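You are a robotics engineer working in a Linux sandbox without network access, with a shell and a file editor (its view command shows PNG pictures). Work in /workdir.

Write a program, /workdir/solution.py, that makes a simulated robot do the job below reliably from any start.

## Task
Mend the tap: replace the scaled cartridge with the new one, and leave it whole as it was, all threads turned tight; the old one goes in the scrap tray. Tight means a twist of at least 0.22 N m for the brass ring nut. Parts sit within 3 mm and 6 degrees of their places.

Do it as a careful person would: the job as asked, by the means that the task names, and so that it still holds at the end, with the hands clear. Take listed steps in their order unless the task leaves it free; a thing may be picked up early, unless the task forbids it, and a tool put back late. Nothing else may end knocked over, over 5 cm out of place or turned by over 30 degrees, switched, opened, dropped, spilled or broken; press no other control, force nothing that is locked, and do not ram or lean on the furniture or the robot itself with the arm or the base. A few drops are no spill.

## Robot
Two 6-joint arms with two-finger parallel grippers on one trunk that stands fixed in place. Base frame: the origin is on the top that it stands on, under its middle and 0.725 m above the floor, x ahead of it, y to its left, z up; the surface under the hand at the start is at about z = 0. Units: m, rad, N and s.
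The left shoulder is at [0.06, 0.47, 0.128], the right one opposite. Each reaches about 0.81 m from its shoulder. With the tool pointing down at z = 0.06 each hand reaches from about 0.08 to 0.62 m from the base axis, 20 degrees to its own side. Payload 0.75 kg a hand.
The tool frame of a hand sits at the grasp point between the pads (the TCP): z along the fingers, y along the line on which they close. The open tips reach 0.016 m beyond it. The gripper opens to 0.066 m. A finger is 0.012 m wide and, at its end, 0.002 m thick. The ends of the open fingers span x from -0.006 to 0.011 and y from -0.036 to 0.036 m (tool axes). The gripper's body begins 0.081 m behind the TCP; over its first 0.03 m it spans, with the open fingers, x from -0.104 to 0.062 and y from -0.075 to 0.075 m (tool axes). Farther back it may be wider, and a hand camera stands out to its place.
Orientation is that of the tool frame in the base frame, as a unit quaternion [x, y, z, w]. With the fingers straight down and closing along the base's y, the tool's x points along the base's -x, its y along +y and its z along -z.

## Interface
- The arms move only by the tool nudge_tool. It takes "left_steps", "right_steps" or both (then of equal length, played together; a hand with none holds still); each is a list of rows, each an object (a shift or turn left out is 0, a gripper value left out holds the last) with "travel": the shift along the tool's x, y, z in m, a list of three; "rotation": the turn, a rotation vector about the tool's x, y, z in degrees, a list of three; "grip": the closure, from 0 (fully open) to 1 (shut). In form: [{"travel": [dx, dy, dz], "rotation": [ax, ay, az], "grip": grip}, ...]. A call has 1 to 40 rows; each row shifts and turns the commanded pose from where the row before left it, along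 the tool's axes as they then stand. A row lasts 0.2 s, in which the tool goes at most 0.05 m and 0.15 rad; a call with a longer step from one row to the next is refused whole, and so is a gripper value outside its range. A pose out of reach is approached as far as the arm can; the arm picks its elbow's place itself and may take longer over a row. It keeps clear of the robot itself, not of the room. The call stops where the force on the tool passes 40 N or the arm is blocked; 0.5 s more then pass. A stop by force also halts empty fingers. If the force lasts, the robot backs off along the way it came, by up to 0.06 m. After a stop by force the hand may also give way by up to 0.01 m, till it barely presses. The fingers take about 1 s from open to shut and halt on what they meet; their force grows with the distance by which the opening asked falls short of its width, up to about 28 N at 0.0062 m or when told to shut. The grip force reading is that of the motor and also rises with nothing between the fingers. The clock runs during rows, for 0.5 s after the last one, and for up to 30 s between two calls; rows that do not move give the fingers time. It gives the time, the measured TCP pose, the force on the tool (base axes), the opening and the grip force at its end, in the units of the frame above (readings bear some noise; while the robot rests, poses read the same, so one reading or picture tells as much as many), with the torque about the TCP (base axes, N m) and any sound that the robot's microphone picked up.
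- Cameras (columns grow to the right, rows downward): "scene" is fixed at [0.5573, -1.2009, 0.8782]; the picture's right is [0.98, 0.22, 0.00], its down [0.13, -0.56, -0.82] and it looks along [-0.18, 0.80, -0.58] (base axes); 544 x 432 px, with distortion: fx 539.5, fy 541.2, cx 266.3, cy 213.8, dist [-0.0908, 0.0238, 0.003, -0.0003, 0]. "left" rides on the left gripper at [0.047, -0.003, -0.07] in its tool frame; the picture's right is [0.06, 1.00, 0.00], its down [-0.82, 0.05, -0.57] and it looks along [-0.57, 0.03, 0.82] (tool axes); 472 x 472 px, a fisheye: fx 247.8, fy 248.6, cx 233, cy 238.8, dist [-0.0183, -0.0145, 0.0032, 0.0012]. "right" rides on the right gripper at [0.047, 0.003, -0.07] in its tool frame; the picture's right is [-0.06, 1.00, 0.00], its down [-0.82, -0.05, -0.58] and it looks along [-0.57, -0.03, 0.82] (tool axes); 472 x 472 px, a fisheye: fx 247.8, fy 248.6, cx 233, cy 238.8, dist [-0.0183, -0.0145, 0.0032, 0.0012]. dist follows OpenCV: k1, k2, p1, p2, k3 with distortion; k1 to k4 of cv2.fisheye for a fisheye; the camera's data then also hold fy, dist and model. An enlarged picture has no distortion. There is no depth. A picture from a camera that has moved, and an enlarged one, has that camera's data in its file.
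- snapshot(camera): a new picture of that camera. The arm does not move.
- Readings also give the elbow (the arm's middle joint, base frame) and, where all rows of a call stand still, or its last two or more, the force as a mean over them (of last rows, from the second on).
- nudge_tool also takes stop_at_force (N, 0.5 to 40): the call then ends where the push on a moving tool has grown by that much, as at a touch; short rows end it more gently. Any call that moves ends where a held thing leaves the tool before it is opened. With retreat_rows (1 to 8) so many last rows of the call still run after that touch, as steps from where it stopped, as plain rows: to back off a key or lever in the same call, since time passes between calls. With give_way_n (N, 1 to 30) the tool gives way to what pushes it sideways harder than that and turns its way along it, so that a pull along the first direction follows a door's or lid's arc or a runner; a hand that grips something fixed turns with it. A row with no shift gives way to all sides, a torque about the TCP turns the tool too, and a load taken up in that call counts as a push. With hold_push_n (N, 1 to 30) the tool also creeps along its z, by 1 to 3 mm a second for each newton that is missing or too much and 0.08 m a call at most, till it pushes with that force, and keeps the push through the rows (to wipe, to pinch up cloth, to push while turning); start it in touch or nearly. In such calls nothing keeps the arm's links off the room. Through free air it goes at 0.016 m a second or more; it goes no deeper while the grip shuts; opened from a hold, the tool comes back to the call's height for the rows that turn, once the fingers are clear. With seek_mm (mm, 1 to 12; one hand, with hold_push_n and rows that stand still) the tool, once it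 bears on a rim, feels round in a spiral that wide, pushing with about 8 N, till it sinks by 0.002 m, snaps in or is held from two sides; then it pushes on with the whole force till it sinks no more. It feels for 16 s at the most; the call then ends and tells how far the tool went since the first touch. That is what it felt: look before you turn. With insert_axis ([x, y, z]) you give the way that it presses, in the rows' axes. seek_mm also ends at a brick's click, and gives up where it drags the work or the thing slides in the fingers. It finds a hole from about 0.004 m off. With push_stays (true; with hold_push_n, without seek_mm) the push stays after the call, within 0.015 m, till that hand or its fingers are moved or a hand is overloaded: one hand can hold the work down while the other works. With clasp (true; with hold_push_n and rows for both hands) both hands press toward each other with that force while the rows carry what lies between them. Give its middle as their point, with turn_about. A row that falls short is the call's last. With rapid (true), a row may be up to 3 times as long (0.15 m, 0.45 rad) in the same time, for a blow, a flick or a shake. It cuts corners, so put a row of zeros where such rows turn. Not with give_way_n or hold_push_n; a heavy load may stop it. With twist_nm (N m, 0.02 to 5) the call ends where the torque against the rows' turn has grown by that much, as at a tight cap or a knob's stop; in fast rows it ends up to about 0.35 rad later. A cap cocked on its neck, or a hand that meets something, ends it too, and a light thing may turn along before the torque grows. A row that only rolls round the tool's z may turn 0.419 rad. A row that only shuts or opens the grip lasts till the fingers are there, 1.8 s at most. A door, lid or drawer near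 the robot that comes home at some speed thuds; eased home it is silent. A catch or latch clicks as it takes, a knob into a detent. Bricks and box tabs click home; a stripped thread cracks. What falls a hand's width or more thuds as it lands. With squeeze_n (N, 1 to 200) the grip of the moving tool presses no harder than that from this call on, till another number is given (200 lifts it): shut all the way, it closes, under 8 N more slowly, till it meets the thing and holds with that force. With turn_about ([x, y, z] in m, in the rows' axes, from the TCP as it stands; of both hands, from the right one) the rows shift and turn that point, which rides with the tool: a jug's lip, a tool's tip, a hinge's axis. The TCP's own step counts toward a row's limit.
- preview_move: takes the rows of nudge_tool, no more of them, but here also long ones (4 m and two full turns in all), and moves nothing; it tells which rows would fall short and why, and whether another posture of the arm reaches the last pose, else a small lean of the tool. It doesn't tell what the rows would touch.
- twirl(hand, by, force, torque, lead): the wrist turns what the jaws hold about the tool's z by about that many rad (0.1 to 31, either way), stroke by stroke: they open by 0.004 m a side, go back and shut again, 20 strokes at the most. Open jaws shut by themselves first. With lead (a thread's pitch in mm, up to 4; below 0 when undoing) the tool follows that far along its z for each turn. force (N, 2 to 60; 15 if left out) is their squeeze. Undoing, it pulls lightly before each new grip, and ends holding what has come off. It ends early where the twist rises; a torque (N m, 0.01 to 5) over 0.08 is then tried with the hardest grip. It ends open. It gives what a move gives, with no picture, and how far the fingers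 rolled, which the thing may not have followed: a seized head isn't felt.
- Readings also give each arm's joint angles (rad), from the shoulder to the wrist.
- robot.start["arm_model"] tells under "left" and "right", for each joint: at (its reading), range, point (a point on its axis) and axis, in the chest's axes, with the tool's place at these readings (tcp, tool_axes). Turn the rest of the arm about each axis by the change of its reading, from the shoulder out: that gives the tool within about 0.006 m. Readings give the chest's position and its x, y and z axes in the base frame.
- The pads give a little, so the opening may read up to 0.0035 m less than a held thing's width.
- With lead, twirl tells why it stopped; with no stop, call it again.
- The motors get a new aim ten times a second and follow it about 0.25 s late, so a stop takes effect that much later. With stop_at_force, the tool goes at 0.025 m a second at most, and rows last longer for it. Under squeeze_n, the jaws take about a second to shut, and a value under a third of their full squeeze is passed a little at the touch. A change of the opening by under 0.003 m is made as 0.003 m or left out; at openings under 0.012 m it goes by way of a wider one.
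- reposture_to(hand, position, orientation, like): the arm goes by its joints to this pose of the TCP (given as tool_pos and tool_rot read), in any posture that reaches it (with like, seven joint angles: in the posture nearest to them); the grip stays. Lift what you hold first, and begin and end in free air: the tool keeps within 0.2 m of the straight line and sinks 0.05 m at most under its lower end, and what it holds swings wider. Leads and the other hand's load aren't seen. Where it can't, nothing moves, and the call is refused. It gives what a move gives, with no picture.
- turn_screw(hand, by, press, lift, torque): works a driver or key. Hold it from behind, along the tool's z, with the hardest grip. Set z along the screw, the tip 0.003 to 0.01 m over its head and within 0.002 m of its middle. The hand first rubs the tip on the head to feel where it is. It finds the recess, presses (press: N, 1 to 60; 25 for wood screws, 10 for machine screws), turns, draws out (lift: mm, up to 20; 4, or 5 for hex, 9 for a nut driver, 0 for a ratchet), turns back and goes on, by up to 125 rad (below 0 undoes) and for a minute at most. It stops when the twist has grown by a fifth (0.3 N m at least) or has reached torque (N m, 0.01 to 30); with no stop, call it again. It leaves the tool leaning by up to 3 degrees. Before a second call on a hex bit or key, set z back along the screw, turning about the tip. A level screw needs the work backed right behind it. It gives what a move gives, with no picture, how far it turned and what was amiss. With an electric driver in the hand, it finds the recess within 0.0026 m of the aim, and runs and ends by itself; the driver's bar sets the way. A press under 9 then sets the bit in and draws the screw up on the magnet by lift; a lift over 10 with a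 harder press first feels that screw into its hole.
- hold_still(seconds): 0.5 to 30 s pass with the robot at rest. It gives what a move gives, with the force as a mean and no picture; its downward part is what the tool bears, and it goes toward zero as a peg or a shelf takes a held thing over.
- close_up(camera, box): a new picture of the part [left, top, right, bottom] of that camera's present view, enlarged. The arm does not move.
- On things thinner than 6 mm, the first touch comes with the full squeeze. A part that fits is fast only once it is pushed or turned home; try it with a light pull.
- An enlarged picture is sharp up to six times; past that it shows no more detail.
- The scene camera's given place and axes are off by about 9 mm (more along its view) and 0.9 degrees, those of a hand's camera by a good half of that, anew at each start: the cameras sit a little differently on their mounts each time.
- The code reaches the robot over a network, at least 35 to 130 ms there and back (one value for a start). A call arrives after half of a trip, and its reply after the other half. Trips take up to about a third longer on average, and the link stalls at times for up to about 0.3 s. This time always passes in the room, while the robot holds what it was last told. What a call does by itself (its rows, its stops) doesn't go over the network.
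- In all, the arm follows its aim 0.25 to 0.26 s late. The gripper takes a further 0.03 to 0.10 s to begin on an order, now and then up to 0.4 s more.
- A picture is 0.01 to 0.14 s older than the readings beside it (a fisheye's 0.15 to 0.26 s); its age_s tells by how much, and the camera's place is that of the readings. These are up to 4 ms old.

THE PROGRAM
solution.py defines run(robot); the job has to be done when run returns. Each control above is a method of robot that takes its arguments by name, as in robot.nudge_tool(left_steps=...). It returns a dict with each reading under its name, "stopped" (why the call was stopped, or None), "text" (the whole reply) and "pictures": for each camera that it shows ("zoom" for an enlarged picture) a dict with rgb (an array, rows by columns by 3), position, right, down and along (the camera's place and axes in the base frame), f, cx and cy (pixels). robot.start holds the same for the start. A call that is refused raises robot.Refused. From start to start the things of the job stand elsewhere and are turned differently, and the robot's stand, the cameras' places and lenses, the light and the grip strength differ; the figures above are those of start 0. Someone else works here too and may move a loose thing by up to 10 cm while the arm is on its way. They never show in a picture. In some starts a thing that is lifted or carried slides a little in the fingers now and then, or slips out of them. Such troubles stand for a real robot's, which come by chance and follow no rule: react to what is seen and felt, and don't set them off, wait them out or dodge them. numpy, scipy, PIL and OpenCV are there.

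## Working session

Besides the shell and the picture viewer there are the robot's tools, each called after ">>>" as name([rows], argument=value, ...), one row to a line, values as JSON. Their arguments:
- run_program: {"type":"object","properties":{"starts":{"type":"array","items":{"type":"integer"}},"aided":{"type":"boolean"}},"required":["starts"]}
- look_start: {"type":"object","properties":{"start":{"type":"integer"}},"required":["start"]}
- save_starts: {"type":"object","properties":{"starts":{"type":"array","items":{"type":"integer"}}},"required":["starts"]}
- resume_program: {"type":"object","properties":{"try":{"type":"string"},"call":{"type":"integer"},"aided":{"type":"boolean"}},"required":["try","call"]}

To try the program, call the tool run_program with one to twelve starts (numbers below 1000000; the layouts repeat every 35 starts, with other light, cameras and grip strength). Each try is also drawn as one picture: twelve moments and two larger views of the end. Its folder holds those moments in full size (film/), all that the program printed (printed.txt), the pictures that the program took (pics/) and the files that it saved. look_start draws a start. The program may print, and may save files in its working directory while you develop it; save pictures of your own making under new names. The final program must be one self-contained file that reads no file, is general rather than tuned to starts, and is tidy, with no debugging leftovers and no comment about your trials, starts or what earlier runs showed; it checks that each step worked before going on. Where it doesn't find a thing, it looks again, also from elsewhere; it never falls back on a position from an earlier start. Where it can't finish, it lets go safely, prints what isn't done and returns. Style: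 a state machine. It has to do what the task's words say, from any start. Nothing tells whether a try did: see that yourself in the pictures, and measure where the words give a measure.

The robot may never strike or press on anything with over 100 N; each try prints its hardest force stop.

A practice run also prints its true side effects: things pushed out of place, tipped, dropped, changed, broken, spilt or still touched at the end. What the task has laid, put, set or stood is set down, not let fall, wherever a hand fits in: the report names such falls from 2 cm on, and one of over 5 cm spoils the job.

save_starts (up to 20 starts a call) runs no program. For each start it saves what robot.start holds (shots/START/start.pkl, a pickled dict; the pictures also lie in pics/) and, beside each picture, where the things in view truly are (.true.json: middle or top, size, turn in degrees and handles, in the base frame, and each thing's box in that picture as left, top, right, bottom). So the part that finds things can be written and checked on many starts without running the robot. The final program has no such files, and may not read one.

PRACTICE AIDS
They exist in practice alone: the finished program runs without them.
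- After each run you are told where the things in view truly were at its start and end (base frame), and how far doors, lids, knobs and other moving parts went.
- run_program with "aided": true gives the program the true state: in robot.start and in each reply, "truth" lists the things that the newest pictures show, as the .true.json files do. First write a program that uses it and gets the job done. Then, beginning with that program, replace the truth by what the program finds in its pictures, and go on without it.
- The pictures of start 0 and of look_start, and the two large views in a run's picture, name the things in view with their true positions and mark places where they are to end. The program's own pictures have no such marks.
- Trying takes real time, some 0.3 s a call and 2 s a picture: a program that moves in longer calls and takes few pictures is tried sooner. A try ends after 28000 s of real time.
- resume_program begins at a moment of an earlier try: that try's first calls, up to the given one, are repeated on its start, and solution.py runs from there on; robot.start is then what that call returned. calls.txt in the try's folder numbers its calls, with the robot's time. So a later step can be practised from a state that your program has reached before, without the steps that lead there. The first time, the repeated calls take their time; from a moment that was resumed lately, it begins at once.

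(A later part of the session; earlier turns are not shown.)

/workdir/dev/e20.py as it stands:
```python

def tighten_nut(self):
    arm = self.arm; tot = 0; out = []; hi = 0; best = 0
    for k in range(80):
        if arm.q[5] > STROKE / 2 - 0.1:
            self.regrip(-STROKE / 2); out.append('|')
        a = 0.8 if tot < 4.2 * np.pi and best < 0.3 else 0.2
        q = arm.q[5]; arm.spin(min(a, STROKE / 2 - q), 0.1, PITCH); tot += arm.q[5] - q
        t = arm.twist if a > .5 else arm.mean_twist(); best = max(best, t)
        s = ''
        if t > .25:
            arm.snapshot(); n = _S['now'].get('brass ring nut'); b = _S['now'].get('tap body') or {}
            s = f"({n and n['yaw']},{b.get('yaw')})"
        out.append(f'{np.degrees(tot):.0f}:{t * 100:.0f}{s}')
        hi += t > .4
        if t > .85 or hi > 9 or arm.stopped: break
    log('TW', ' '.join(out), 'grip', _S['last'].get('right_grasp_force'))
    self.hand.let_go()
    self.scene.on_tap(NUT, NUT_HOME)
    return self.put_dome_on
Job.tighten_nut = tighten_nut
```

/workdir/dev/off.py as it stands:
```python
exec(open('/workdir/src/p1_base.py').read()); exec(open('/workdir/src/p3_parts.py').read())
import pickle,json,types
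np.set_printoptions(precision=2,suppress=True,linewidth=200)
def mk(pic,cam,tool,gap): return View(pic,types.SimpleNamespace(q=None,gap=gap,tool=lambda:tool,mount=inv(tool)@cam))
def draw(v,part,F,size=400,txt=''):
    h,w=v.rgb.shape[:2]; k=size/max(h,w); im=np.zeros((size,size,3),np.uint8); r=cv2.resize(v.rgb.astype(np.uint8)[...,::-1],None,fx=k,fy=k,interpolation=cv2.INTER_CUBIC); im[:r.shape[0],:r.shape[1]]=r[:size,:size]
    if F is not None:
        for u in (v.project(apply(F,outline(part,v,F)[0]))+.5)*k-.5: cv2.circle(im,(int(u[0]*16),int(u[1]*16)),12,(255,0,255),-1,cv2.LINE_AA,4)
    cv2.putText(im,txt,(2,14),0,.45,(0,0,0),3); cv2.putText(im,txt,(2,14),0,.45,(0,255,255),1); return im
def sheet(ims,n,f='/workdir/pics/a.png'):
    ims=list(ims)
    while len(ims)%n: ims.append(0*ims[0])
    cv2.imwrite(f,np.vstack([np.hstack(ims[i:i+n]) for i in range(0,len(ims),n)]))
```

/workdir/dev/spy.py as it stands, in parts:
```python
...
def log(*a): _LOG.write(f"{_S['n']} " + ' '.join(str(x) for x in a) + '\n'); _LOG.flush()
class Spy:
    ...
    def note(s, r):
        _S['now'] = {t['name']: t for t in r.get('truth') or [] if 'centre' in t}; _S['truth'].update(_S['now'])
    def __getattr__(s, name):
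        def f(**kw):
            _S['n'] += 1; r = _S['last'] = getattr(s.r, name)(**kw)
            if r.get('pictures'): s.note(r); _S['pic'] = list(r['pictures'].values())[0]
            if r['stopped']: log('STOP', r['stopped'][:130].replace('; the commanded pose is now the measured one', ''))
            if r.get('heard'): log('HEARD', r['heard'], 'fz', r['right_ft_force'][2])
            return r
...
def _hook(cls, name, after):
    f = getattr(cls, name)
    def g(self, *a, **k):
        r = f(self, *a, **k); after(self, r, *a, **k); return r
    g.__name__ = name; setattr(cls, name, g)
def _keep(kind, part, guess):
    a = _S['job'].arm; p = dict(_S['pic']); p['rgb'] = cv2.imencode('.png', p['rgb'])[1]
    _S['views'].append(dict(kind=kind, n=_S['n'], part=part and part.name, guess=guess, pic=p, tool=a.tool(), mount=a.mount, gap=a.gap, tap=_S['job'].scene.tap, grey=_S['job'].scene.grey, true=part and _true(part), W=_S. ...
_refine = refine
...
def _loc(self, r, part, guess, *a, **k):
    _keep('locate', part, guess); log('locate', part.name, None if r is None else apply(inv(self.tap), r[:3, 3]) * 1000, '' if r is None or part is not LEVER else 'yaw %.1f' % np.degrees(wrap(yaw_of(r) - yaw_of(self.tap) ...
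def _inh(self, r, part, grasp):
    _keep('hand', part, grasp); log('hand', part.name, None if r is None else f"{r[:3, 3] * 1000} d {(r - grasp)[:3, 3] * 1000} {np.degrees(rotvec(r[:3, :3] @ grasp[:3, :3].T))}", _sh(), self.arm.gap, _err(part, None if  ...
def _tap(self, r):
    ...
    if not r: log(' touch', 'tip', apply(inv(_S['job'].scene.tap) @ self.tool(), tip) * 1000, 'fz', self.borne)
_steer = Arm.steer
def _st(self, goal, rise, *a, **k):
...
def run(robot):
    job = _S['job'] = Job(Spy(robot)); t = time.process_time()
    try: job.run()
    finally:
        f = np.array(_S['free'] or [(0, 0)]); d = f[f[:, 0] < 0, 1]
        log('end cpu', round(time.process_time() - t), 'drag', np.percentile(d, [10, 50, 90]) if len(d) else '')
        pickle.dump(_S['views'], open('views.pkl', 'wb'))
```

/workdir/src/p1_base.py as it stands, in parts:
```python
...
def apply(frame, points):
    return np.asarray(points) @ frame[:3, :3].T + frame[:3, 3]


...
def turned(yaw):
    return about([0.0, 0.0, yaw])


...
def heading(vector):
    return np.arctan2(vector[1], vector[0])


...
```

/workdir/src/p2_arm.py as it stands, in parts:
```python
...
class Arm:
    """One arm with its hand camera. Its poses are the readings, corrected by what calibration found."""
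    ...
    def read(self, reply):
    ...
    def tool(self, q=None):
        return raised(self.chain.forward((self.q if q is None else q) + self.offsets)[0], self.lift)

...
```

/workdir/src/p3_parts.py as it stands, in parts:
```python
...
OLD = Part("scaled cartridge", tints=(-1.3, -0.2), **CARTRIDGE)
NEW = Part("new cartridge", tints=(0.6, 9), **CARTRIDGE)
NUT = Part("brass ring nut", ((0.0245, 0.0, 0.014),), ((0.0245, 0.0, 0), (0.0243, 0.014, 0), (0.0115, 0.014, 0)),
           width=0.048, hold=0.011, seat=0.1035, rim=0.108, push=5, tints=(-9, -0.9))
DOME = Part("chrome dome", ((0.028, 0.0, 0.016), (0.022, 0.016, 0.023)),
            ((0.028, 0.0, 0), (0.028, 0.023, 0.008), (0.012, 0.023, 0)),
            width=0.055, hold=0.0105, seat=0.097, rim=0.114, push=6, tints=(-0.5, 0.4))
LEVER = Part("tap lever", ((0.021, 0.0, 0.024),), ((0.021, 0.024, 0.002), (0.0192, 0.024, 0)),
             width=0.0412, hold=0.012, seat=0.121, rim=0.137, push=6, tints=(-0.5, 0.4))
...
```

View /workdir/runs/020_start2/film.png

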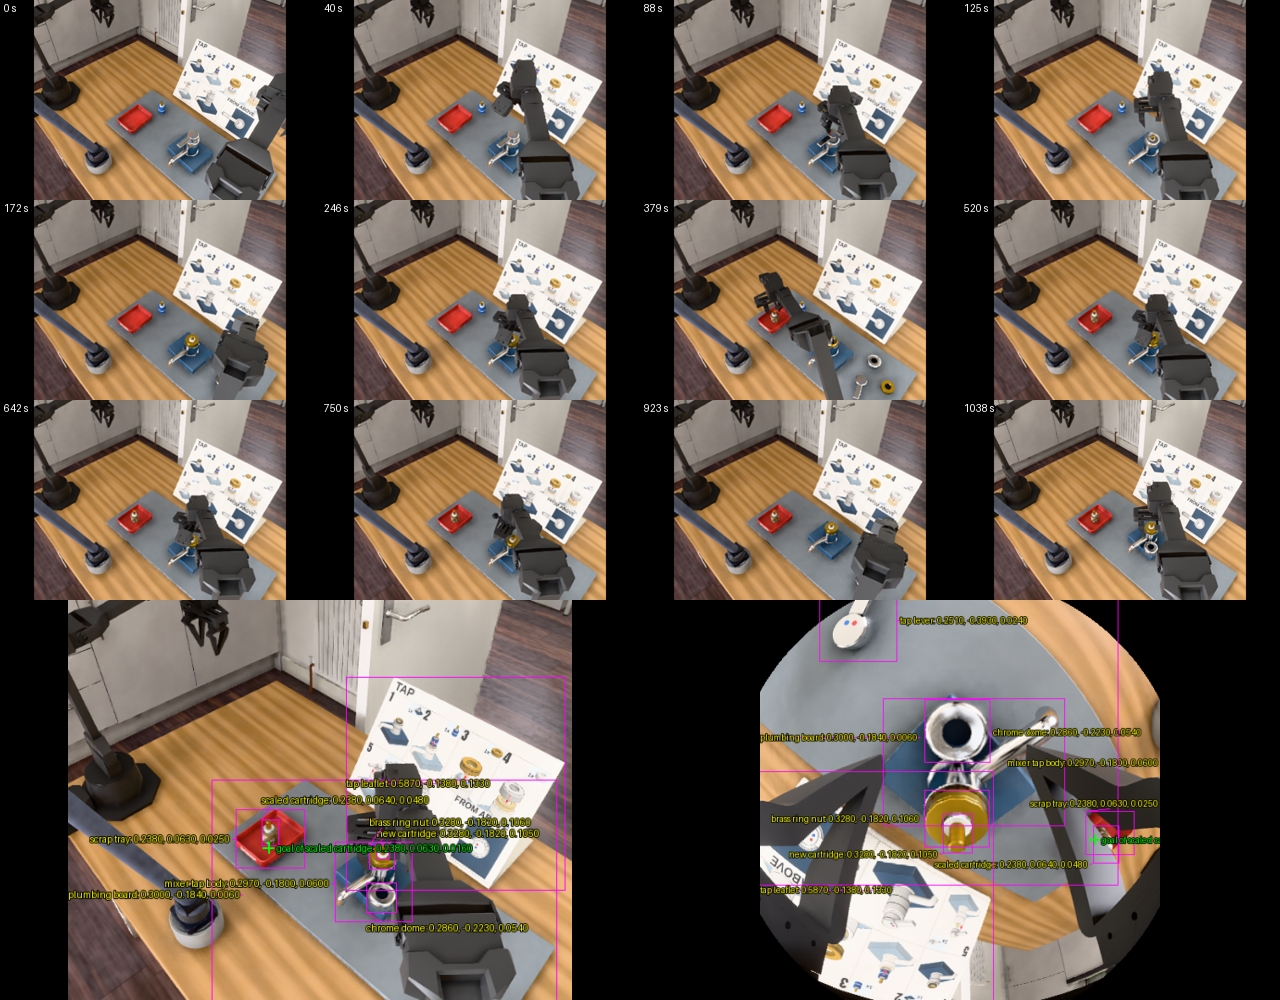

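```bash
cd /workdir && cat > tools/lg <<'EOF'
#!/bin/bash
# lg RUN START [width]
cat /workdir/runs/$1_start$2/log.txt | sed 's/\. / /g; s/  */ /g; s/\.\]/]/g; s/\[ /[/g' | cut -c1-${3:-140}
EOF
for s in 1 2 5 12 21; do echo == $s; tools/lg 020 $s | grep -v TW | tail -12; done; cat runs/020_start2/printed.txt
```

```text
== 1
515 hand chrome dome [2.3 -0.2 17.4] d [-0.5 -0.2 0.1] [-0 -1.3 0 ] [0.6, 0.47] 0.0534 err [1.1 -0.1 0.3] tilt 1/2
519 tap [-0.7 0.7] 0.0
520 hand chrome dome [2.3 0.1 16.3] d [0.1 0.3 -1.2] [0 -0.9 0 ] [0.72, 0.71] 0.0534 err [-0.7 -0 1.2] tilt 2/1
541 touch tip [0.8 -0.2 99.3] fz 12.72
542 hand chrome dome [2.2 0.1 16.4] d [-0.2 -0 0.1] [-0 -0.1 -0 ] [0.77, 0.71] 0.0534 err [-0.1 -0 1.8] tilt 1/2
560 touch tip [0.9 -0.4 121.5] fz 7.34
564 HEARD snap fz 18.0
568 locate chrome dome [0.4 -0.5 97.4] [0.87] err [-0.3 0.9 -0.1] tilt 0/0
573 locate tap lever [-127.9 -112 11.4] yaw -38.6 [0.72] err [1.5 -0.6 -0.6] tilt 0/0
589 STOP stopped in row 8 (right hand): the held thing left the tool
589 TROUBLE stopped in row 8 (right hand): the held thing left the tool; the commanded pose is now the measured one gap 0.0035
589 end cpu 6 drag [2.7 3.3 3.7]
== 2
323 hand brass ring nut [2.1 -0.4 20.1] d [0.1 -0.4 -0.3] [-0 -1 -0] [0.75, 0.75] 0.0477 err [-0.7 -0.1 -1.8] tilt 0/2
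342 touch tip [0.3 0.8 101 ] fz 9.71
343 hand brass ring nut [2.4 -0.3 18.3] d [0.3 0.1 -1.8] [-0 1.5 -0 ] [0.85, 0.83] 0.0473 err [0.1 -0.2 -0.2] tilt 1/0
505 STOP stopped in row 3 (right hand): the held thing left the tool
638 locate brass ring nut None [0.06] TRUE at [40.4 43.4 106 ] tilt 0
643 locate chrome dome [96.6 -142.7 12.2] [0.66] err [-0.2 -0.2 -0.3] tilt 0/0
661 hand chrome dome [2.3 -0.1 16.3] d [0 -0.1 -1.4] [0 -3 -0] [0.84, 0.85] 0.0533 err [-0.1 -0.4 1.7] tilt 1/1
665 tap [-0.1 -0.8] -0.3
666 hand chrome dome [2.4 -0.4 16.2] d [0.1 -0.2 -0.1] [0 0.2 0 ] [0.8, 0.68] 0.0533 err [0.3 -0.8 1.4] tilt 1/1
701 hand chrome dome [2.4 -0.1 16.2] d [-0 0.3 -0 ] [0 0.9 0 ] [0.69, 0.55] 0.0533 err [-0.3 -0.5 2.2] tilt 1/2
737 TROUBLE the chrome dome did not snap in gap 0.0661
737 end cpu 6 drag [2.8 3.3 3.6]
== 5
71 hand tap lever [2.6 0.1 18.6] d [-0.2 0 0.1] [-0 -0.2 0.2] [0.87, 0.63] 0.0412 err [-0.8 0.5 -0.9] tilt 2/2
80 touch tip [-0.3 -160.1 10.9] fz 10.57
108 HEARD pop fz -4.4
117 hand chrome dome [2.4 0 16.7] d [0.5 0 -1.5] [-0 -2.6 -0 ] [0.83, 0.89] 0.0549 err [0 -0.8 0.8] tilt 3/1
120 hand chrome dome [2.2 0 17 ] d [-0.2 -0 0.2] [-0 -0.4 -0 ] [0.83, 0.64] 0.0549 err [-0.4 -0.4 0.7] tilt 1/1
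128 touch tip [99.8 -139.5 12.1] fz 9.77
171 hand brass ring nut [0.6 0.1 14.4] d [-0.2 -0.2 1 ] [-0 -1.3 0 ] [0.88, 0.88] 0.0482 err [0.4 -0.2 -1.2] tilt 2/1
174 hand brass ring nut [0.6 0 14.4] d [0 -0 0] [0.1 -0.1 0 ] [0.92, 0.79] 0.0482 err [-1.2 0.7 -1.9] tilt 2/0
182 touch tip [138.9 -39.2 12.9] fz 11.76
235 STOP stopped in row 4 (right hand): the force on the tool passed its limit at 40 N (the readings are from after the stop); the commande
235 TROUBLE the scaled cartridge did not come off gap 0.0106
235 end cpu 3 drag [2.1 2.8 3.3]
== 12
826 locate tap lever None TRUE at [-159.2 -111.5 24 ] tilt 0
827 locate tap lever None TRUE at [-159.2 -111.5 24 ] tilt 0
828 locate tap lever None [0.15] TRUE at [-159.2 -111.5 24 ] tilt 0
831 locate tap lever [-135.7 -95.9 11.8] yaw 31.6 [0.75] err [-0 1.5 -0.2] tilt 0/0
834 locate tap lever None [0.54] TRUE at [-159.2 -111.5 24 ] tilt 0
837 locate tap lever None TRUE at [-159.2 -111.5 24 ] tilt 0
838 locate tap lever None TRUE at [-159.2 -111.5 24 ] tilt 0
839 locate tap lever None TRUE at [-159.2 -111.5 24 ] tilt 0
840 locate tap lever None [0.11] TRUE at [-159.2 -111.5 24 ] tilt 0
843 locate tap lever [-135.7 -96 11.8] yaw 31.7 [0.76] err [0 1.4 -0.2] tilt 0/0
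843 TROUBLE the tap lever is not where it was seen gap 0.0657
843 end cpu 9 drag [1.9 2.9 3.5]
== 21
238 tray [46.4 239 ] [3.2 -2.2]
240 hand scaled cartridge [25.1 -0 58.8] d [-0.1 -0 0 ] [-0.3 -0.4 0.1] [0.83, 0.83] 0.0106 err [1.7 0.7 -1.9] tilt 0/0
260 touch tip [46.7 238.4 14 ] fz 7.51
272 locate new cartridge [130.9 113.7 11.9] [0.73] err [1.2 -0.3 -0.6] tilt 0/0
291 hand new cartridge None [0.3, 0.31] 0.0073 TRUE at [113.6 109.3 61 ] tilt 4
295 tap [-0.2 -0.9] 0.0
296 hand new cartridge None [0.29, 0.28] 0.007 TRUE at [-11.6 -2 176 ] tilt 5
315 touch tip [1.1 1.2 107 ] fz 7.85
318 SEEK -> [4.6 2.3 104.4]
323 touch tip [9.7 4.2 104.8] fz 17.87
323 TROUBLE the new cartridge has left the fingers gap 0.0062
323 end cpu 4 drag [1.8 2.6 3.1]
put_dome_on the chrome dome did not snap in
```

```bash
cd /workdir
cat > tools/vw <<'EOF'
#!/usr/bin/env python
# vw RUN START:n,n,n START:n ... -> pics/a.png
import sys
exec(open('/workdir/dev/off.py').read())
ims=[]
for a in sys.argv[2:]:
    s,ns=a.split(':'); V=pickle.load(open(f'/workdir/runs/{sys.argv[1]}_start{s}/views.pkl','rb'))
    for n in map(int,ns.split(',')):
        d=min(V,key=lambda d:abs(d['n']-n)); p=dict(d['pic']); p['rgb']=cv2.imdecode(p['rgb'],1)
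        v=mk(p,d['tool']@d['mount'],d['tool'],d['gap']); part={x.name:x for x in (OLD,NEW,NUT,DOME,LEVER)}.get(d['part'])
        F=d.get('res'); F=d['guess'] if F is None else F
        if F is not None and d['kind']=='hand': F=d['tool']@F
        ims.append(draw(v,part,F if part else None,330,f"{s}:{d['n']} {d['kind']}"))
sheet(ims,min(4,len(ims)))
EOF
chmod +x tools/vw; tools/lg 020 12 | grep -v TW| sed -n '1,200p' | grep -n "tap lever" | head -8;  tools/lg 020 21 | head -30 | tail -14; tools/vw 020 12:834,843,839 21:272,291,296 1:573 2:638
```

```text
5:68 hand tap lever [2.5 0 21.3] d [-0.7 0 1.4] [-0.1 -1.1 0.4] [0.71, 0.75] 0.0412 err [0.2 1 0.1] tilt 2/3
6:71 hand tap lever [1.7 0 22 ] d [-0.8 0 0.7] [0 -1 0.2] [0.66, 0.66] 0.0412 err [0.1 2.5 -1.8] tilt 2/2
47:786 locate tap lever None [0.53] TRUE at [-159.2 -111.5 24 ] tilt 0
48:789 locate tap lever None TRUE at [-159.2 -111.5 24 ] tilt 0
49:790 locate tap lever None TRUE at [-159.2 -111.5 24 ] tilt 0
50:791 locate tap lever None [0.12] TRUE at [-159.2 -111.5 24 ] tilt 0
51:792 locate tap lever None TRUE at [-159.2 -111.5 24 ] tilt 0
52:795 locate tap lever [-135.5 -95.7 11.8] yaw 31.8 [0.77] err [0.2 1.7 -0.2] tilt 0/0
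189 touch tip [-184.2 -27.7 16.6] fz 17.76
236 hand scaled cartridge [25.3 -0 58.8] d [-0.3 -0 1.4] [-0.2 -0.5 0.1] [0.79, 0.8] 0.0106 err [0.4 0.2 -0.4] tilt 4/3
238 tray [46.4 239 ] [3.2 -2.2]
240 hand scaled cartridge [25.1 -0 58.8] d [-0.1 -0 0 ] [-0.3 -0.4 0.1] [0.83, 0.83] 0.0106 err [1.7 0.7 -1.9] tilt 0/0
260 touch tip [46.7 238.4 14 ] fz 7.51
272 locate new cartridge [130.9 113.7 11.9] [0.73] err [1.2 -0.3 -0.6] tilt 0/0
291 hand new cartridge None [0.3, 0.31] 0.0073 TRUE at [113.6 109.3 61 ] tilt 4
295 tap [-0.2 -0.9] 0.0
296 hand new cartridge None [0.29, 0.28] 0.007 TRUE at [-11.6 -2 176 ] tilt 5
315 touch tip [1.1 1.2 107 ] fz 7.85
318 SEEK -> [4.6 2.3 104.4]
323 touch tip [9.7 4.2 104.8] fz 17.87
323 TROUBLE the new cartridge has left the fingers gap 0.0062
323 end cpu 4 drag [1.8 2.6 3.1]
```

View /workdir/pics/a.png

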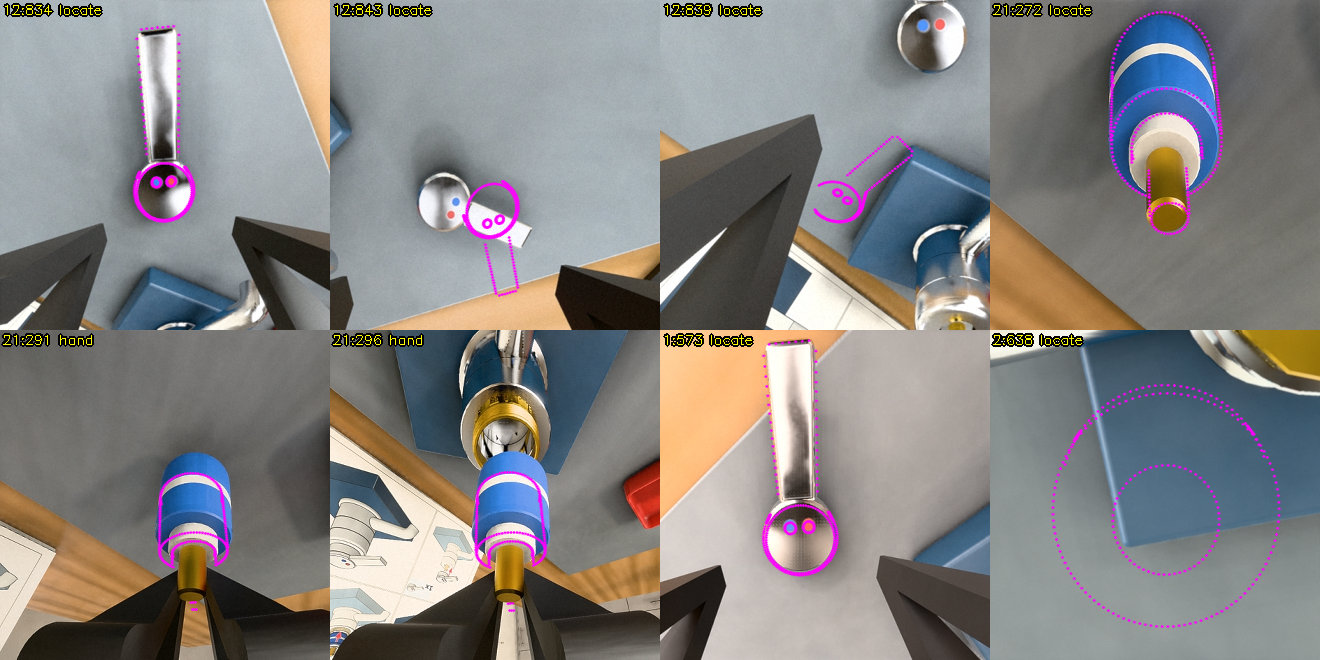

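```bash
cd /workdir && python - <<'EOF'
s=open('dev/spy.py').read()
s=s.replace("""            if r.get('pictures'): s.note(r);""","""            _S.setdefault('trace', []).append(dict(n=_S['n'], name=name, fn=[f.name for f in traceback.extract_stack()[-7:-1]], kw=kw, r={k: v for k, v in r.items() if k not in ('pictures', 'text', 'truth')}, truth=r.get('truth') if r.get('pictures') else None, tap=_S['job'] and _S['job'].scene.tap))
            if r.get('pictures'): s.note(r);""")
s=s.replace("def _keep(kind, part, guess):","def _keep(kind, part, guess, res=None):").replace("guess=guess, pic=p","guess=guess, res=res, pic=p").replace("_keep('locate', part, guess)","_keep('locate', part, guess, r)").replace("_keep('hand', part, grasp)","_keep('hand', part, grasp, r)")
s=s.replace("_steer = Arm.steer","""def _rd(self, r, reply):
    if self.side == 'right' and _S.get('trace'): _S['trace'][-1].update(tool=self.tool(), q=self.q)
_hook(Arm, 'read', _rd)
_steer = Arm.steer""")
s=s.replace("pickle.dump(_S['views'], open('views.pkl', 'wb'))","pickle.dump(_S['views'], open('views.pkl', 'wb')); pickle.dump((_S['trace'], _S.get('W')), open('trace.pkl', 'wb'))")
open('dev/spy.py','w').write(s)
EOF
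cat > tools/tr <<'EOF'
#!/usr/bin/env python
# tr RUN START from to [step]: pad place about the tap in (radial, tangential, z) mm, force in the same axes
import sys
exec(open('/workdir/dev/off.py').read())
T,W=pickle.load(open(f'/workdir/runs/{sys.argv[1]}_start{sys.argv[2]}/trace.pkl','rb'))
for d in T[int(sys.argv[3])-1:int(sys.argv[4]):int((sys.argv+[1])[5])]:
    if 'tool' not in d: print(d['n'],d['name']); continue
    if d['name']=='hold_still': continue
    r=d['r']; p=apply(d['tool'],[0,0,.008]); A=turned(heading(p-[.06,-.47,0])); p=(p-d['tap'][:3,3])@A*1000; f=np.array(r.get('right_mean force',r['right_ft_force']))@A
    fn=[x for x in d['fn'] if x not in('g','f','_st','nudge','follow','run')][-2:]
    print(d['n'],'/'.join(x[:6] for x in fn),'%.1f %.1f %.1f'%tuple(p),'F %.0f %.0f %.0f'%tuple(f),'tz%.0f'%(100*r['right_ft_torque'][2]),'r%.0f'%np.degrees(d['q'][5]),'g%.1f'%(1000*r['right_finger_gap']))
EOF
chmod +x tools/tr
sed -i 's/if t > .85 or hi > 9 or arm.stopped: break/if (t > .4 and tot > 17.5) or arm.stopped: break/' dev/e20.py; tools/mk dev/e20.py
```

```text
(no output)
```

>>> run_program(starts=[3,5,21], aided=true)

```text
start 3: the program ran to its end; ended at 422 s after 265 calls; force stops 0; side effects: none; picture: runs/021_start3/film.png
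truly, at the start (base frame, m): mixer tap body middle [0.333, -0.293, 0.06], turned -31.0 degrees; new cartridge middle [0.239, -0.12, 0.044], turned 62.0 degrees; chrome dome middle [0.349, -0.265, 0.109], turned -31.0 degrees; tap lever middle [0.335, -0.289, 0.133], turned -31.0 degrees; scrap tray top [0.127, -0.18, 0.016], turned -40.0 degrees; utility room door lever middle [0.416, 0.479, 0.296], turned to -0.0 degrees (shut 0.0, open 40.0); utility room door middle [0.613, 0.69, 0.274], turned to 88.0 degrees (shut 0.0, open 100.0); plumbing board middle [0.35, -0.303, 0.006], turned -40.0 degrees; scrap tray middle [0.127, -0.18, 0.025], turned -40.0 degrees
truly, at the end (base frame, m): mixer tap body middle [0.332, -0.293, 0.06], turned -31.0 degrees; new cartridge middle [0.258, -0.196, 0.044], turned 60.0 degrees; brass ring nut middle [0.437, -0.498, 0.019], turned -106.0 degrees; chrome dome middle [0.454, -0.388, 0.024], turned -55.0 degrees; tap lever middle [0.335, -0.435, 0.024], turned -83.0 degrees; scaled cartridge middle [0.127, -0.18, 0.048], turned 13.0 degrees; scrap tray top [0.127, -0.181, 0.016], turned -40.0 degrees; utility room door lever middle [0.416, 0.479, 0.296], turned to -0.0 degrees (shut 0.0, open 40.0); scrap tray middle [0.127, -0.181, 0.025], turned -40.0 degrees; plumbing board middle [0.35, -0.303, 0.006], turned -40.0 degrees; tap leaflet middle [0.534, -0.048, 0.133], turned -44.0 degrees; utility room door middle [0.613, 0.69, 0.274], turned to 88.0 degrees (shut 0.0, open 100.0); potting board middle [0.083, 0.016, -0.174], turned -45.0 degrees
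truly, parts that move: utility room door lever turns from 0 (shut) to 40 (open) degrees: -0 at the start, -0 to -0 on the way, -0 at the end; utility room door turns from 0 (shut) to 100 (open) degrees: 88 at the start, 88 to 88 on the way, 88 at the end
put_new_cartridge_in the fingers did not get the new cartridge

start 5: the program ran to its end; ended at 373 s after 242 calls; force stops 1, the hardest at 40 N; side effects: mixtap worn is still touched; picture: runs/021_start5/film.png
truly, at the start (base frame, m): mixer tap body middle [0.286, -0.053, 0.06], turned -124.0 degrees; new cartridge middle [0.351, 0.123, 0.044], turned 178.0 degrees; chrome dome middle [0.312, -0.071, 0.109], turned -124.0 degrees; tap lever middle [0.29, -0.056, 0.133], turned -124.0 degrees; scrap tray top [0.233, 0.157, 0.016], turned -109.0 degrees; scrap tray middle [0.233, 0.157, 0.025], turned -109.0 degrees; plumbing board middle [0.308, -0.004, 0.006], turned -89.0 degrees; tap leaflet middle [0.6, 0.04, 0.133], turned -89.0 degrees
truly, at the end (base frame, m): mixer tap body middle [0.286, -0.054, 0.06], turned -124.0 degrees; new cartridge middle [0.351, 0.122, 0.044], turned 178.0 degrees; brass ring nut middle [0.404, -0.188, 0.019], turned 177.0 degrees; chrome dome middle [0.317, -0.244, 0.024], turned -141.0 degrees; tap lever middle [0.208, -0.226, 0.024], turned -34.0 degrees; scaled cartridge middle [0.312, -0.071, 0.109], turned -124.0 degrees; scrap tray top [0.233, 0.157, 0.016], turned -109.0 degrees; plumbing board middle [0.308, -0.005, 0.006], turned -89.0 degrees; scrap tray middle [0.233, 0.157, 0.025], turned -109.0 degrees; tap leaflet middle [0.6, 0.04, 0.133], turned -89.0 degrees
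scrap_old_cartridge the scaled cartridge did not come off

start 21: the program ran to its end; ended at 898 s after 590 calls; force stops 0; side effects: none; picture: runs/021_start21/film.png
truly, at the start (base frame, m): mixer tap body middle [0.301, -0.078, 0.06], turned -49.0 degrees; new cartridge middle [0.348, 0.114, 0.044], turned 84.0 degrees; chrome dome middle [0.325, -0.058, 0.109], turned -49.0 degrees; tap lever middle [0.305, -0.075, 0.133], turned -49.0 degrees; scrap tray top [0.2, 0.155, 0.016], turned -81.0 degrees; scrap tray middle [0.2, 0.155, 0.025], turned -81.0 degrees; plumbing board middle [0.292, -0.001, 0.006], turned -88.0 degrees; tap leaflet middle [0.584, -0.101, 0.133], turned -92.0 degrees
truly, at the end (base frame, m): mixer tap body middle [0.299, -0.08, 0.06], turned -51.0 degrees; new cartridge middle [0.324, -0.06, 0.106], turned 75.0 degrees; chrome dome middle [0.324, -0.06, 0.109], turned -48.0 degrees; tap lever middle [0.303, -0.076, 0.133], turned -52.0 degrees; scaled cartridge middle [0.201, 0.154, 0.048], turned -27.0 degrees; scrap tray top [0.2, 0.155, 0.016], turned -81.0 degrees; plumbing board middle [0.292, -0.001, 0.006], turned -88.0 degrees; tap leaflet middle [0.584, -0.101, 0.133], turned -92.0 degrees; scrap tray middle [0.2, 0.155, 0.025], turned -81.0 degrees
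done
```

```bash
cd /workdir && tools/lg 020 3 | grep "new cart" | head -5; tools/lg 021 3 | tail -4; tools/tr 021 5 222 242; tools/lg 021 21 | grep -E "new cart|nut|TW"
```

```text
29 locate new cartridge [67.2 169 11.8] [0.76] err [-0.2 -0.4 -0.7] tilt 0/0
246 locate new cartridge [68.2 169 11.7] [0.74] err [0.3 1.5 -0.8] tilt 0/0
264 hand new cartridge [0.9 0 63.1] d [-1.5 0 0.7] [0.1 -1.9 0 ] [0.72, 0.66] 0.0104 err [0.4 1.2 -0.6] tilt 0/2
269 hand new cartridge [1 -0.1 62.1] d [0.1 -0.1 -1 ] [0 -0.5 0 ] [0.71, 0.51] 0.0104 err [-0.4 0.8 0.3] tilt 1/2
307 hand new cartridge [0.6 -0.1 60.1] d [-0.4 -0 -2 ] [0.1 -1.6 0 ] [0.68, 0.68] 0.0104 err [-0.4 0.6 2.2] tilt 3/1
236 touch tip [-39.7 235.4 16.5] fz 7.74
246 locate new cartridge [67.9 169.5 11.7] [0.74] err [-0.3 1.5 -0.8] tilt 0/0
265 TROUBLE the fingers did not get the new cartridge gap 0.0659
265 end cpu 4 drag [2.4 2.8 3.1]
222 pull/steer -0.0 0.6 129.3 F 3 -0 -15 tz6 r1 g10.6
223 pull/steer 0.0 0.5 129.3 F 3 -0 -16 tz3 r1 g10.6
224 pull/steer -0.1 0.3 129.6 F 6 -0 -17 tz5 r1 g10.6
225 pull/steer -0.1 0.3 129.6 F 9 0 -18 tz-2 r1 g10.6
226 pull/steer -0.1 0.4 129.6 F 7 0 -18 tz-4 r1 g10.6
227 pull/steer -0.1 0.4 129.7 F 7 0 -18 tz-3 r1 g10.6
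228 pull/steer -0.1 0.3 129.7 F 5 0 -20 tz-1 r1 g10.6
229 pull/steer -0.1 0.3 129.7 F 8 1 -21 tz-5 r1 g10.6
230 pull/steer -0.1 0.3 129.8 F 8 0 -23 tz-6 r1 g10.6
231 pull/steer -0.2 0.2 129.8 F 6 1 -24 tz-14 r1 g10.6
232 pull/steer -0.2 0.2 129.9 F 9 1 -24 tz-13 r1 g10.6
233 pull/steer -0.0 0.2 130.0 F 13 -0 -22 tz9 r1 g10.6
234 pull/steer 0.1 0.2 130.1 F 15 -0 -23 tz5 r1 g10.6
235 pull/steer 0.6 -0.0 130.8 F 12 0 -25 tz-3 r1 g10.6
236 pull/steer 1.1 -0.0 131.7 F 13 1 -26 tz-3 r1 g10.6
237 pull/steer 1.7 -0.2 132.0 F 20 0 -25 tz3 r2 g10.6
238 pull/steer 1.7 -0.2 132.0 F 20 1 -28 tz-6 r2 g10.6
239 pull/steer 1.7 -0.2 132.4 F 23 1 -28 tz-3 r2 g10.6
240 pull/steer 1.8 -0.3 133.0 F 21 1 -31 tz-7 r2 g10.6
241 pull/steer 1.8 -0.3 133.1 F 26 1 -30 tz-9 r2 g10.6
242 pull/steer 1.8 0.2 132.8 F 0 -0 2 tz-1 r2 g10.6
28 locate new cartridge [130 113.9 12 ] [0.72] err [0.4 -0.7 -0.5] tilt 0/0
179 hand brass ring nut [-1.4 -0.4 11.5] d [-1.3 0.4 1.2] [0 -0.9 -0 ] [0.85, 0.79] 0.047 err [-1.2 -0.5 -0.8] tilt 1/1
182 hand brass ring nut [-1.5 -0.3 11.6] d [-0.1 0.1 0.1] [0 -0.2 -0 ] [0.91, 0.89] 0.047 err [0.1 -0.6 -0.7] tilt 1/0
267 locate new cartridge [130.6 114.1 11.8] [0.74] err [0.7 -0.2 -0.7] tilt 0/0
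284 hand new cartridge [31.9 -0.1 53.8] d [-0.3 -0.1 1.2] [-0.1 -0.6 0.1] [0.78, 0.76] 0.0106 err [1.1 -0.1 -1.5] tilt 2/2
289 hand new cartridge [32 -0 53.6] d [0.1 0.1 -0.1] [-0.2 0.1 0.1] [0.82, 0.82] 0.0106 err [1 0.9 -0.7] tilt 1/1
320 hand new cartridge [30.8 -0.1 53.3] d [-1.2 -0.1 -0.4] [0 -3.4 -0 ] [0.53, 0.64] 0.0106 err [1.2 -0.6 -0.4] tilt 5/0
330 locate new cartridge [-0.1 -0.2 73.9] [0.72] err [0.4 -1 -0.6] tilt 0/1
335 locate brass ring nut [-185.1 -26 11.9] [0.9] err [-0.4 -0.7 -0.1] tilt 0/0
352 hand brass ring nut [4.2 -0.2 20.9] d [-0.3 -0.2 1 ] [-0.1 -0.3 0 ] [0.85, 0.79] 0.0473 err [0 -0.3 -1.5] tilt 1/2
357 hand brass ring nut [4.4 -0.2 20.4] d [0.2 -0 -0.4] [0.1 -0.7 -0 ] [0.8, 0.82] 0.0473 err [-1 -0.8 -1.4] tilt 1/0
385 hand brass ring nut [4.6 -0.2 20 ] d [0.2 -0 -0.4] [-0 -0.2 0 ] [0.83, 0.8] 0.0473 err [-0.5 -0.6 -0.4] tilt 0/0
409 TW 45:11 91:14 136:15 182:8 228:10 274:11 299:14 | 344:21 390:14 436:12 482:15 527:20 573:28(-143.0,None) 599:14 | 644:5 grip 25.4
413 locate brass ring nut [-2.4 -0.3 99.4] [0.96] err [-0.8 -0.2 -1.6] tilt 0/0
```

```bash
cd /workdir && tools/tr 021 5 208 221; echo; tools/tr 021 21 208 232; echo; tools/lg 021 21 | grep -A2 STOP;  tools/tr 021 21 378 412; tools/tr 021 21 152 176
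```

```text
208 descen/steer 2.8 -1.4 142.8 F 1 -1 3 tz6 r1 g66.1
209 descen/steer 2.0 -0.2 138.7 F 1 -1 3 tz4 r1 g66.1
210 descen/steer 2.6 -0.2 137.0 F 0 -1 3 tz7 r2 g66.1
211 descen/steer 2.2 0.1 135.1 F 1 -1 3 tz5 r1 g66.1
212 descen/steer 2.0 0.2 134.2 F 0 -1 3 tz6 r1 g66.1
213 descen/steer 3.0 0.2 132.2 F 1 -1 3 tz3 r1 g66.1
214 descen/steer 2.8 1.1 130.3 F 1 -1 3 tz10 r2 g66.1
215 close_/open_t 2.1 0.3 128.6 F 1 -1 2 tz-6 r1 g10.6
216 pull/steer 2.1 0.3 128.6 F 1 -0 0 tz-12 r1 g10.6
217 pull/steer 1.6 0.3 128.8 F -2 -0 -5 tz-9 r1 g10.6
218 pull/steer 0.6 0.6 129.0 F -1 -0 -7 tz-5 r1 g10.6
219 pull/steer 0.5 0.5 129.0 F -1 -0 -10 tz-6 r1 g10.6
220 pull/steer 0.5 0.5 129.0 F 1 -1 -12 tz6 r2 g10.6
221 pull/steer 0.2 0.6 129.2 F 2 0 -14 tz-4 r1 g10.6

208 trim/steer 1.8 -0.4 146.2 F -7 0 -1 tz-4 r1 g66.1
209 descen/steer 5.8 -0.5 145.8 F -1 0 3 tz-4 r1 g66.1
210 descen/steer 3.9 -0.4 140.7 F 1 0 3 tz0 r1 g66.1
211 descen/steer 2.4 -0.3 137.1 F 2 -0 3 tz2 r1 g66.1
212 descen/steer 2.2 -0.5 135.4 F 2 0 2 tz-4 r1 g66.1
213 descen/steer 1.9 -0.5 133.3 F 1 -0 3 tz0 r1 g66.1
214 descen/steer 2.0 0.9 133.3 F 0 -1 3 tz7 r1 g66.1
215 descen/steer 2.4 0.8 132.2 F 0 -1 3 tz2 r1 g66.1
216 descen/steer 2.1 1.0 129.8 F 1 -0 3 tz4 r1 g66.1
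217 close_/open_t 2.2 -0.0 129.2 F -1 -0 2 tz-2 r1 g10.6
218 pull/steer 2.2 0.1 129.2 F -2 -0 -1 tz0 r1 g10.6
219 pull/steer 1.2 -0.3 129.5 F -3 -1 -4 tz-4 r1 g10.6
220 pull/steer 0.7 -0.2 129.5 F -2 -1 -6 tz7 r1 g10.6
221 pull/steer 0.7 -0.1 129.6 F -1 -1 -5 tz10 r1 g10.6
222 pull/steer 0.6 0.2 129.8 F -3 -1 -11 tz9 r1 g10.6
223 pull/steer 0.5 0.2 129.9 F -0 -1 -12 tz0 r1 g10.6
224 pull/steer 0.5 0.2 130.0 F -0 -0 -13 tz2 r1 g10.6
225 pull/steer 0.3 0.2 130.1 F -0 -0 -14 tz2 r1 g10.6
226 pull/steer 0.2 0.0 130.4 F 4 -0 -12 tz-3 r1 g10.6
227 pull/steer 0.2 0.0 130.5 F 6 0 -12 tz-4 r1 g10.6
228 pull/steer 0.3 0.0 130.9 F 4 1 -17 tz-6 r1 g10.6
229 pull/steer 0.2 0.2 132.2 F 2 0 -16 tz-1 r1 g10.6
230 pull/steer 0.2 0.1 132.4 F 4 -0 -16 tz2 r1 g10.6
231 pull/steer 0.3 0.2 133.3 F 3 -1 -16 tz1 r1 g10.6
232 pull/steer 0.7 0.2 137.2 F 6 -0 -14 tz5 r2 g10.6

409 STOP stopped in row 9 (right hand): the held thing left the tool
409 TW 45:11 91:14 136:15 182:8 228:10 274:11 299:14 | 344:21 390:14 436:12 482:15 527:20 573:28(-143.0,None) 599:14 | 644:5 grip 25.4
413 locate brass ring nut [-2.4 -0.3 99.4] [0.96] err [-0.8 -0.2 -1.6] tilt 0/0
378 descen/steer -2.9 1.3 116.9 F 9 -0 2 tz9 r-150 g47.3
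379 descen/steer -3.5 1.6 116.6 F -3 -0 -2 tz0 r-150 g47.3
380 descen/steer -3.5 1.6 116.6 F -3 0 -1 tz-3 r-150 g47.3
381 descen/steer -3.5 1.6 116.6 F -6 0 -1 tz-3 r-150 g47.3
382 descen/steer -2.9 1.4 115.1 F -12 0 -3 tz-12 r-150 g47.3
383 descen/steer -2.9 1.4 115.1 F -6 0 2 tz-3 r-150 g47.3
384 descen/steer -2.9 1.4 115.0 F 1 0 9 tz-6 r-150 g47.3
385 close_up
386 tighte/spin -0.5 2.8 113.6 F -12 1 -1 tz11 r-105 g47.6
387 tighte/spin 2.0 2.5 113.2 F 5 1 2 tz14 r-59 g47.9
388 tighte/spin 3.1 0.2 112.9 F 11 -0 4 tz15 r-13 g47.6
389 tighte/spin 2.4 -2.0 111.6 F -7 -2 -2 tz8 r33 g47.3
390 tighte/spin 0.3 -3.2 110.2 F -3 -1 -0 tz10 r78 g47.6
391 tighte/spin -1.8 -2.9 109.9 F -7 -1 2 tz11 r124 g47.9
392 tighte/spin -2.9 -2.0 109.9 F -3 1 3 tz14 r150 g47.6
393 regrip/open_t -1.0 -1.9 109.7 F -0 -1 2 tz13 r150 g65.8
394 regrip/spin -0.9 -0.8 109.5 F 3 -0 2 tz-9 r-149 g65.8
395 regrip/open_t -0.6 0.0 109.6 F 2 -0 2 tz-14 r-149 g47.0
396 tighte/spin -0.2 0.3 108.2 F -0 0 1 tz21 r-105 g47.3
397 tighte/spin 0.3 0.5 108.3 F 6 -0 -0 tz14 r-58 g47.9
398 tighte/spin 0.5 0.0 107.6 F 8 -1 0 tz12 r-12 g47.6
399 tighte/spin 0.2 -0.5 107.2 F -1 -0 0 tz15 r33 g47.0
400 tighte/spin -0.1 -0.4 107.6 F 3 -1 3 tz20 r78 g47.6
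401 tighte/spin -0.0 -0.0 108.2 F -5 -0 0 tz28 r125 g47.9
402 snapshot
403 tighte/spin 0.1 -0.0 108.3 F -8 -0 1 tz14 r150 g47.9
404 regrip/open_t -2.2 0.8 109.4 F -10 -0 -2 tz10 r151 g65.8
405 regrip/spin -2.0 0.5 108.1 F -7 0 -0 tz-11 r-149 g65.8
406 trim/steer 0.4 -1.8 105.4 F 8 -1 1 tz-8 r-149 g65.8
407 trim/steer -0.4 -0.3 101.0 F 14 -1 0 tz6 r-149 g65.8
408 regrip/open_t -0.8 0.2 101.5 F 10 -1 -0 tz4 r-149 g54.0
409 tighte/spin 5.1 -32.1 104.7 F 5 0 2 tz5 r-104 g0.0
410 let_go/open_t 6.1 -32.5 104.6 F 4 -0 1 tz1 r-104 g65.8
411 let_go/move 5.3 -31.9 162.6 F -6 -0 -3 tz1 r-104 g65.8
412 let_go/open_t 5.3 -31.9 162.6 F -4 -0 -3 tz0 r-104 g65.8
152 descen/steer -0.8 1.2 114.3 F -4 1 1 tz-9 r152 g66.1
153 descen/steer -0.2 -0.2 113.7 F -3 1 2 tz-11 r151 g66.1
154 descen/steer 0.3 -0.1 112.1 F -2 1 2 tz-11 r151 g66.1
155 descen/steer 0.7 -0.0 111.4 F 1 1 3 tz-8 r151 g66.1
156 descen/steer 0.5 -0.4 109.4 F 1 1 3 tz-5 r151 g66.1
157 close_/open_t -0.1 -0.1 109.1 F 2 0 5 tz-2 r151 g47.3
158 take_n/spin -0.3 -0.7 109.8 F 1 1 8 tz-13 r-148 g47.3
159 regrip/open_t 0.5 -0.3 108.7 F 2 1 4 tz-8 r-149 g66.1
160 regrip/spin -1.5 -0.2 106.3 F -8 1 -1 tz7 r149 g66.1
161 trim/steer -1.3 -0.4 106.2 F -9 -0 -1 tz9 r150 g66.1
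162 regrip/open_t -0.5 -0.5 105.9 F -5 -0 0 tz-5 r150 g47.0
163 take_n/spin -0.6 -0.4 106.7 F -7 2 2 tz-15 r-149 g47.0
164 regrip/open_t 0.6 -0.3 106.6 F -5 1 0 tz-7 r-150 g66.1
165 regrip/spin 0.8 -0.0 106.3 F 2 -0 2 tz6 r149 g66.1
166 regrip/open_t 0.2 0.1 106.3 F -4 0 0 tz12 r150 g47.0
167 take_n/spin 0.1 -1.1 106.9 F -2 1 2 tz-13 r-149 g47.0
168 regrip/open_t 1.0 -0.6 107.0 F -0 0 1 tz-1 r-150 g66.1
169 regrip/spin 1.1 0.1 104.9 F 4 -0 2 tz12 r149 g66.1
170 regrip/open_t 0.3 0.0 104.7 F -2 0 1 tz-28 r150 g54.3
171 take_n/spin -0.2 -0.8 105.7 F -9 1 -2 tz-8 r-150 g47.0
172 pull/steer -0.4 -0.9 107.9 F -10 0 -2 tz-14 r-150 g47.0
173 pull/steer -0.9 -0.9 109.0 F -9 0 -3 tz-9 r-150 g47.0
174 pull/steer -0.4 -0.8 111.5 F -9 0 -3 tz-8 r-150 g47.0
175 pull/steer -0.5 -1.0 114.1 F -8 0 -3 tz-8 r-150 g47.0
176 pull/steer -0.3 -0.9 116.3 F -7 0 -3 tz-6 r-150 g47.0
```

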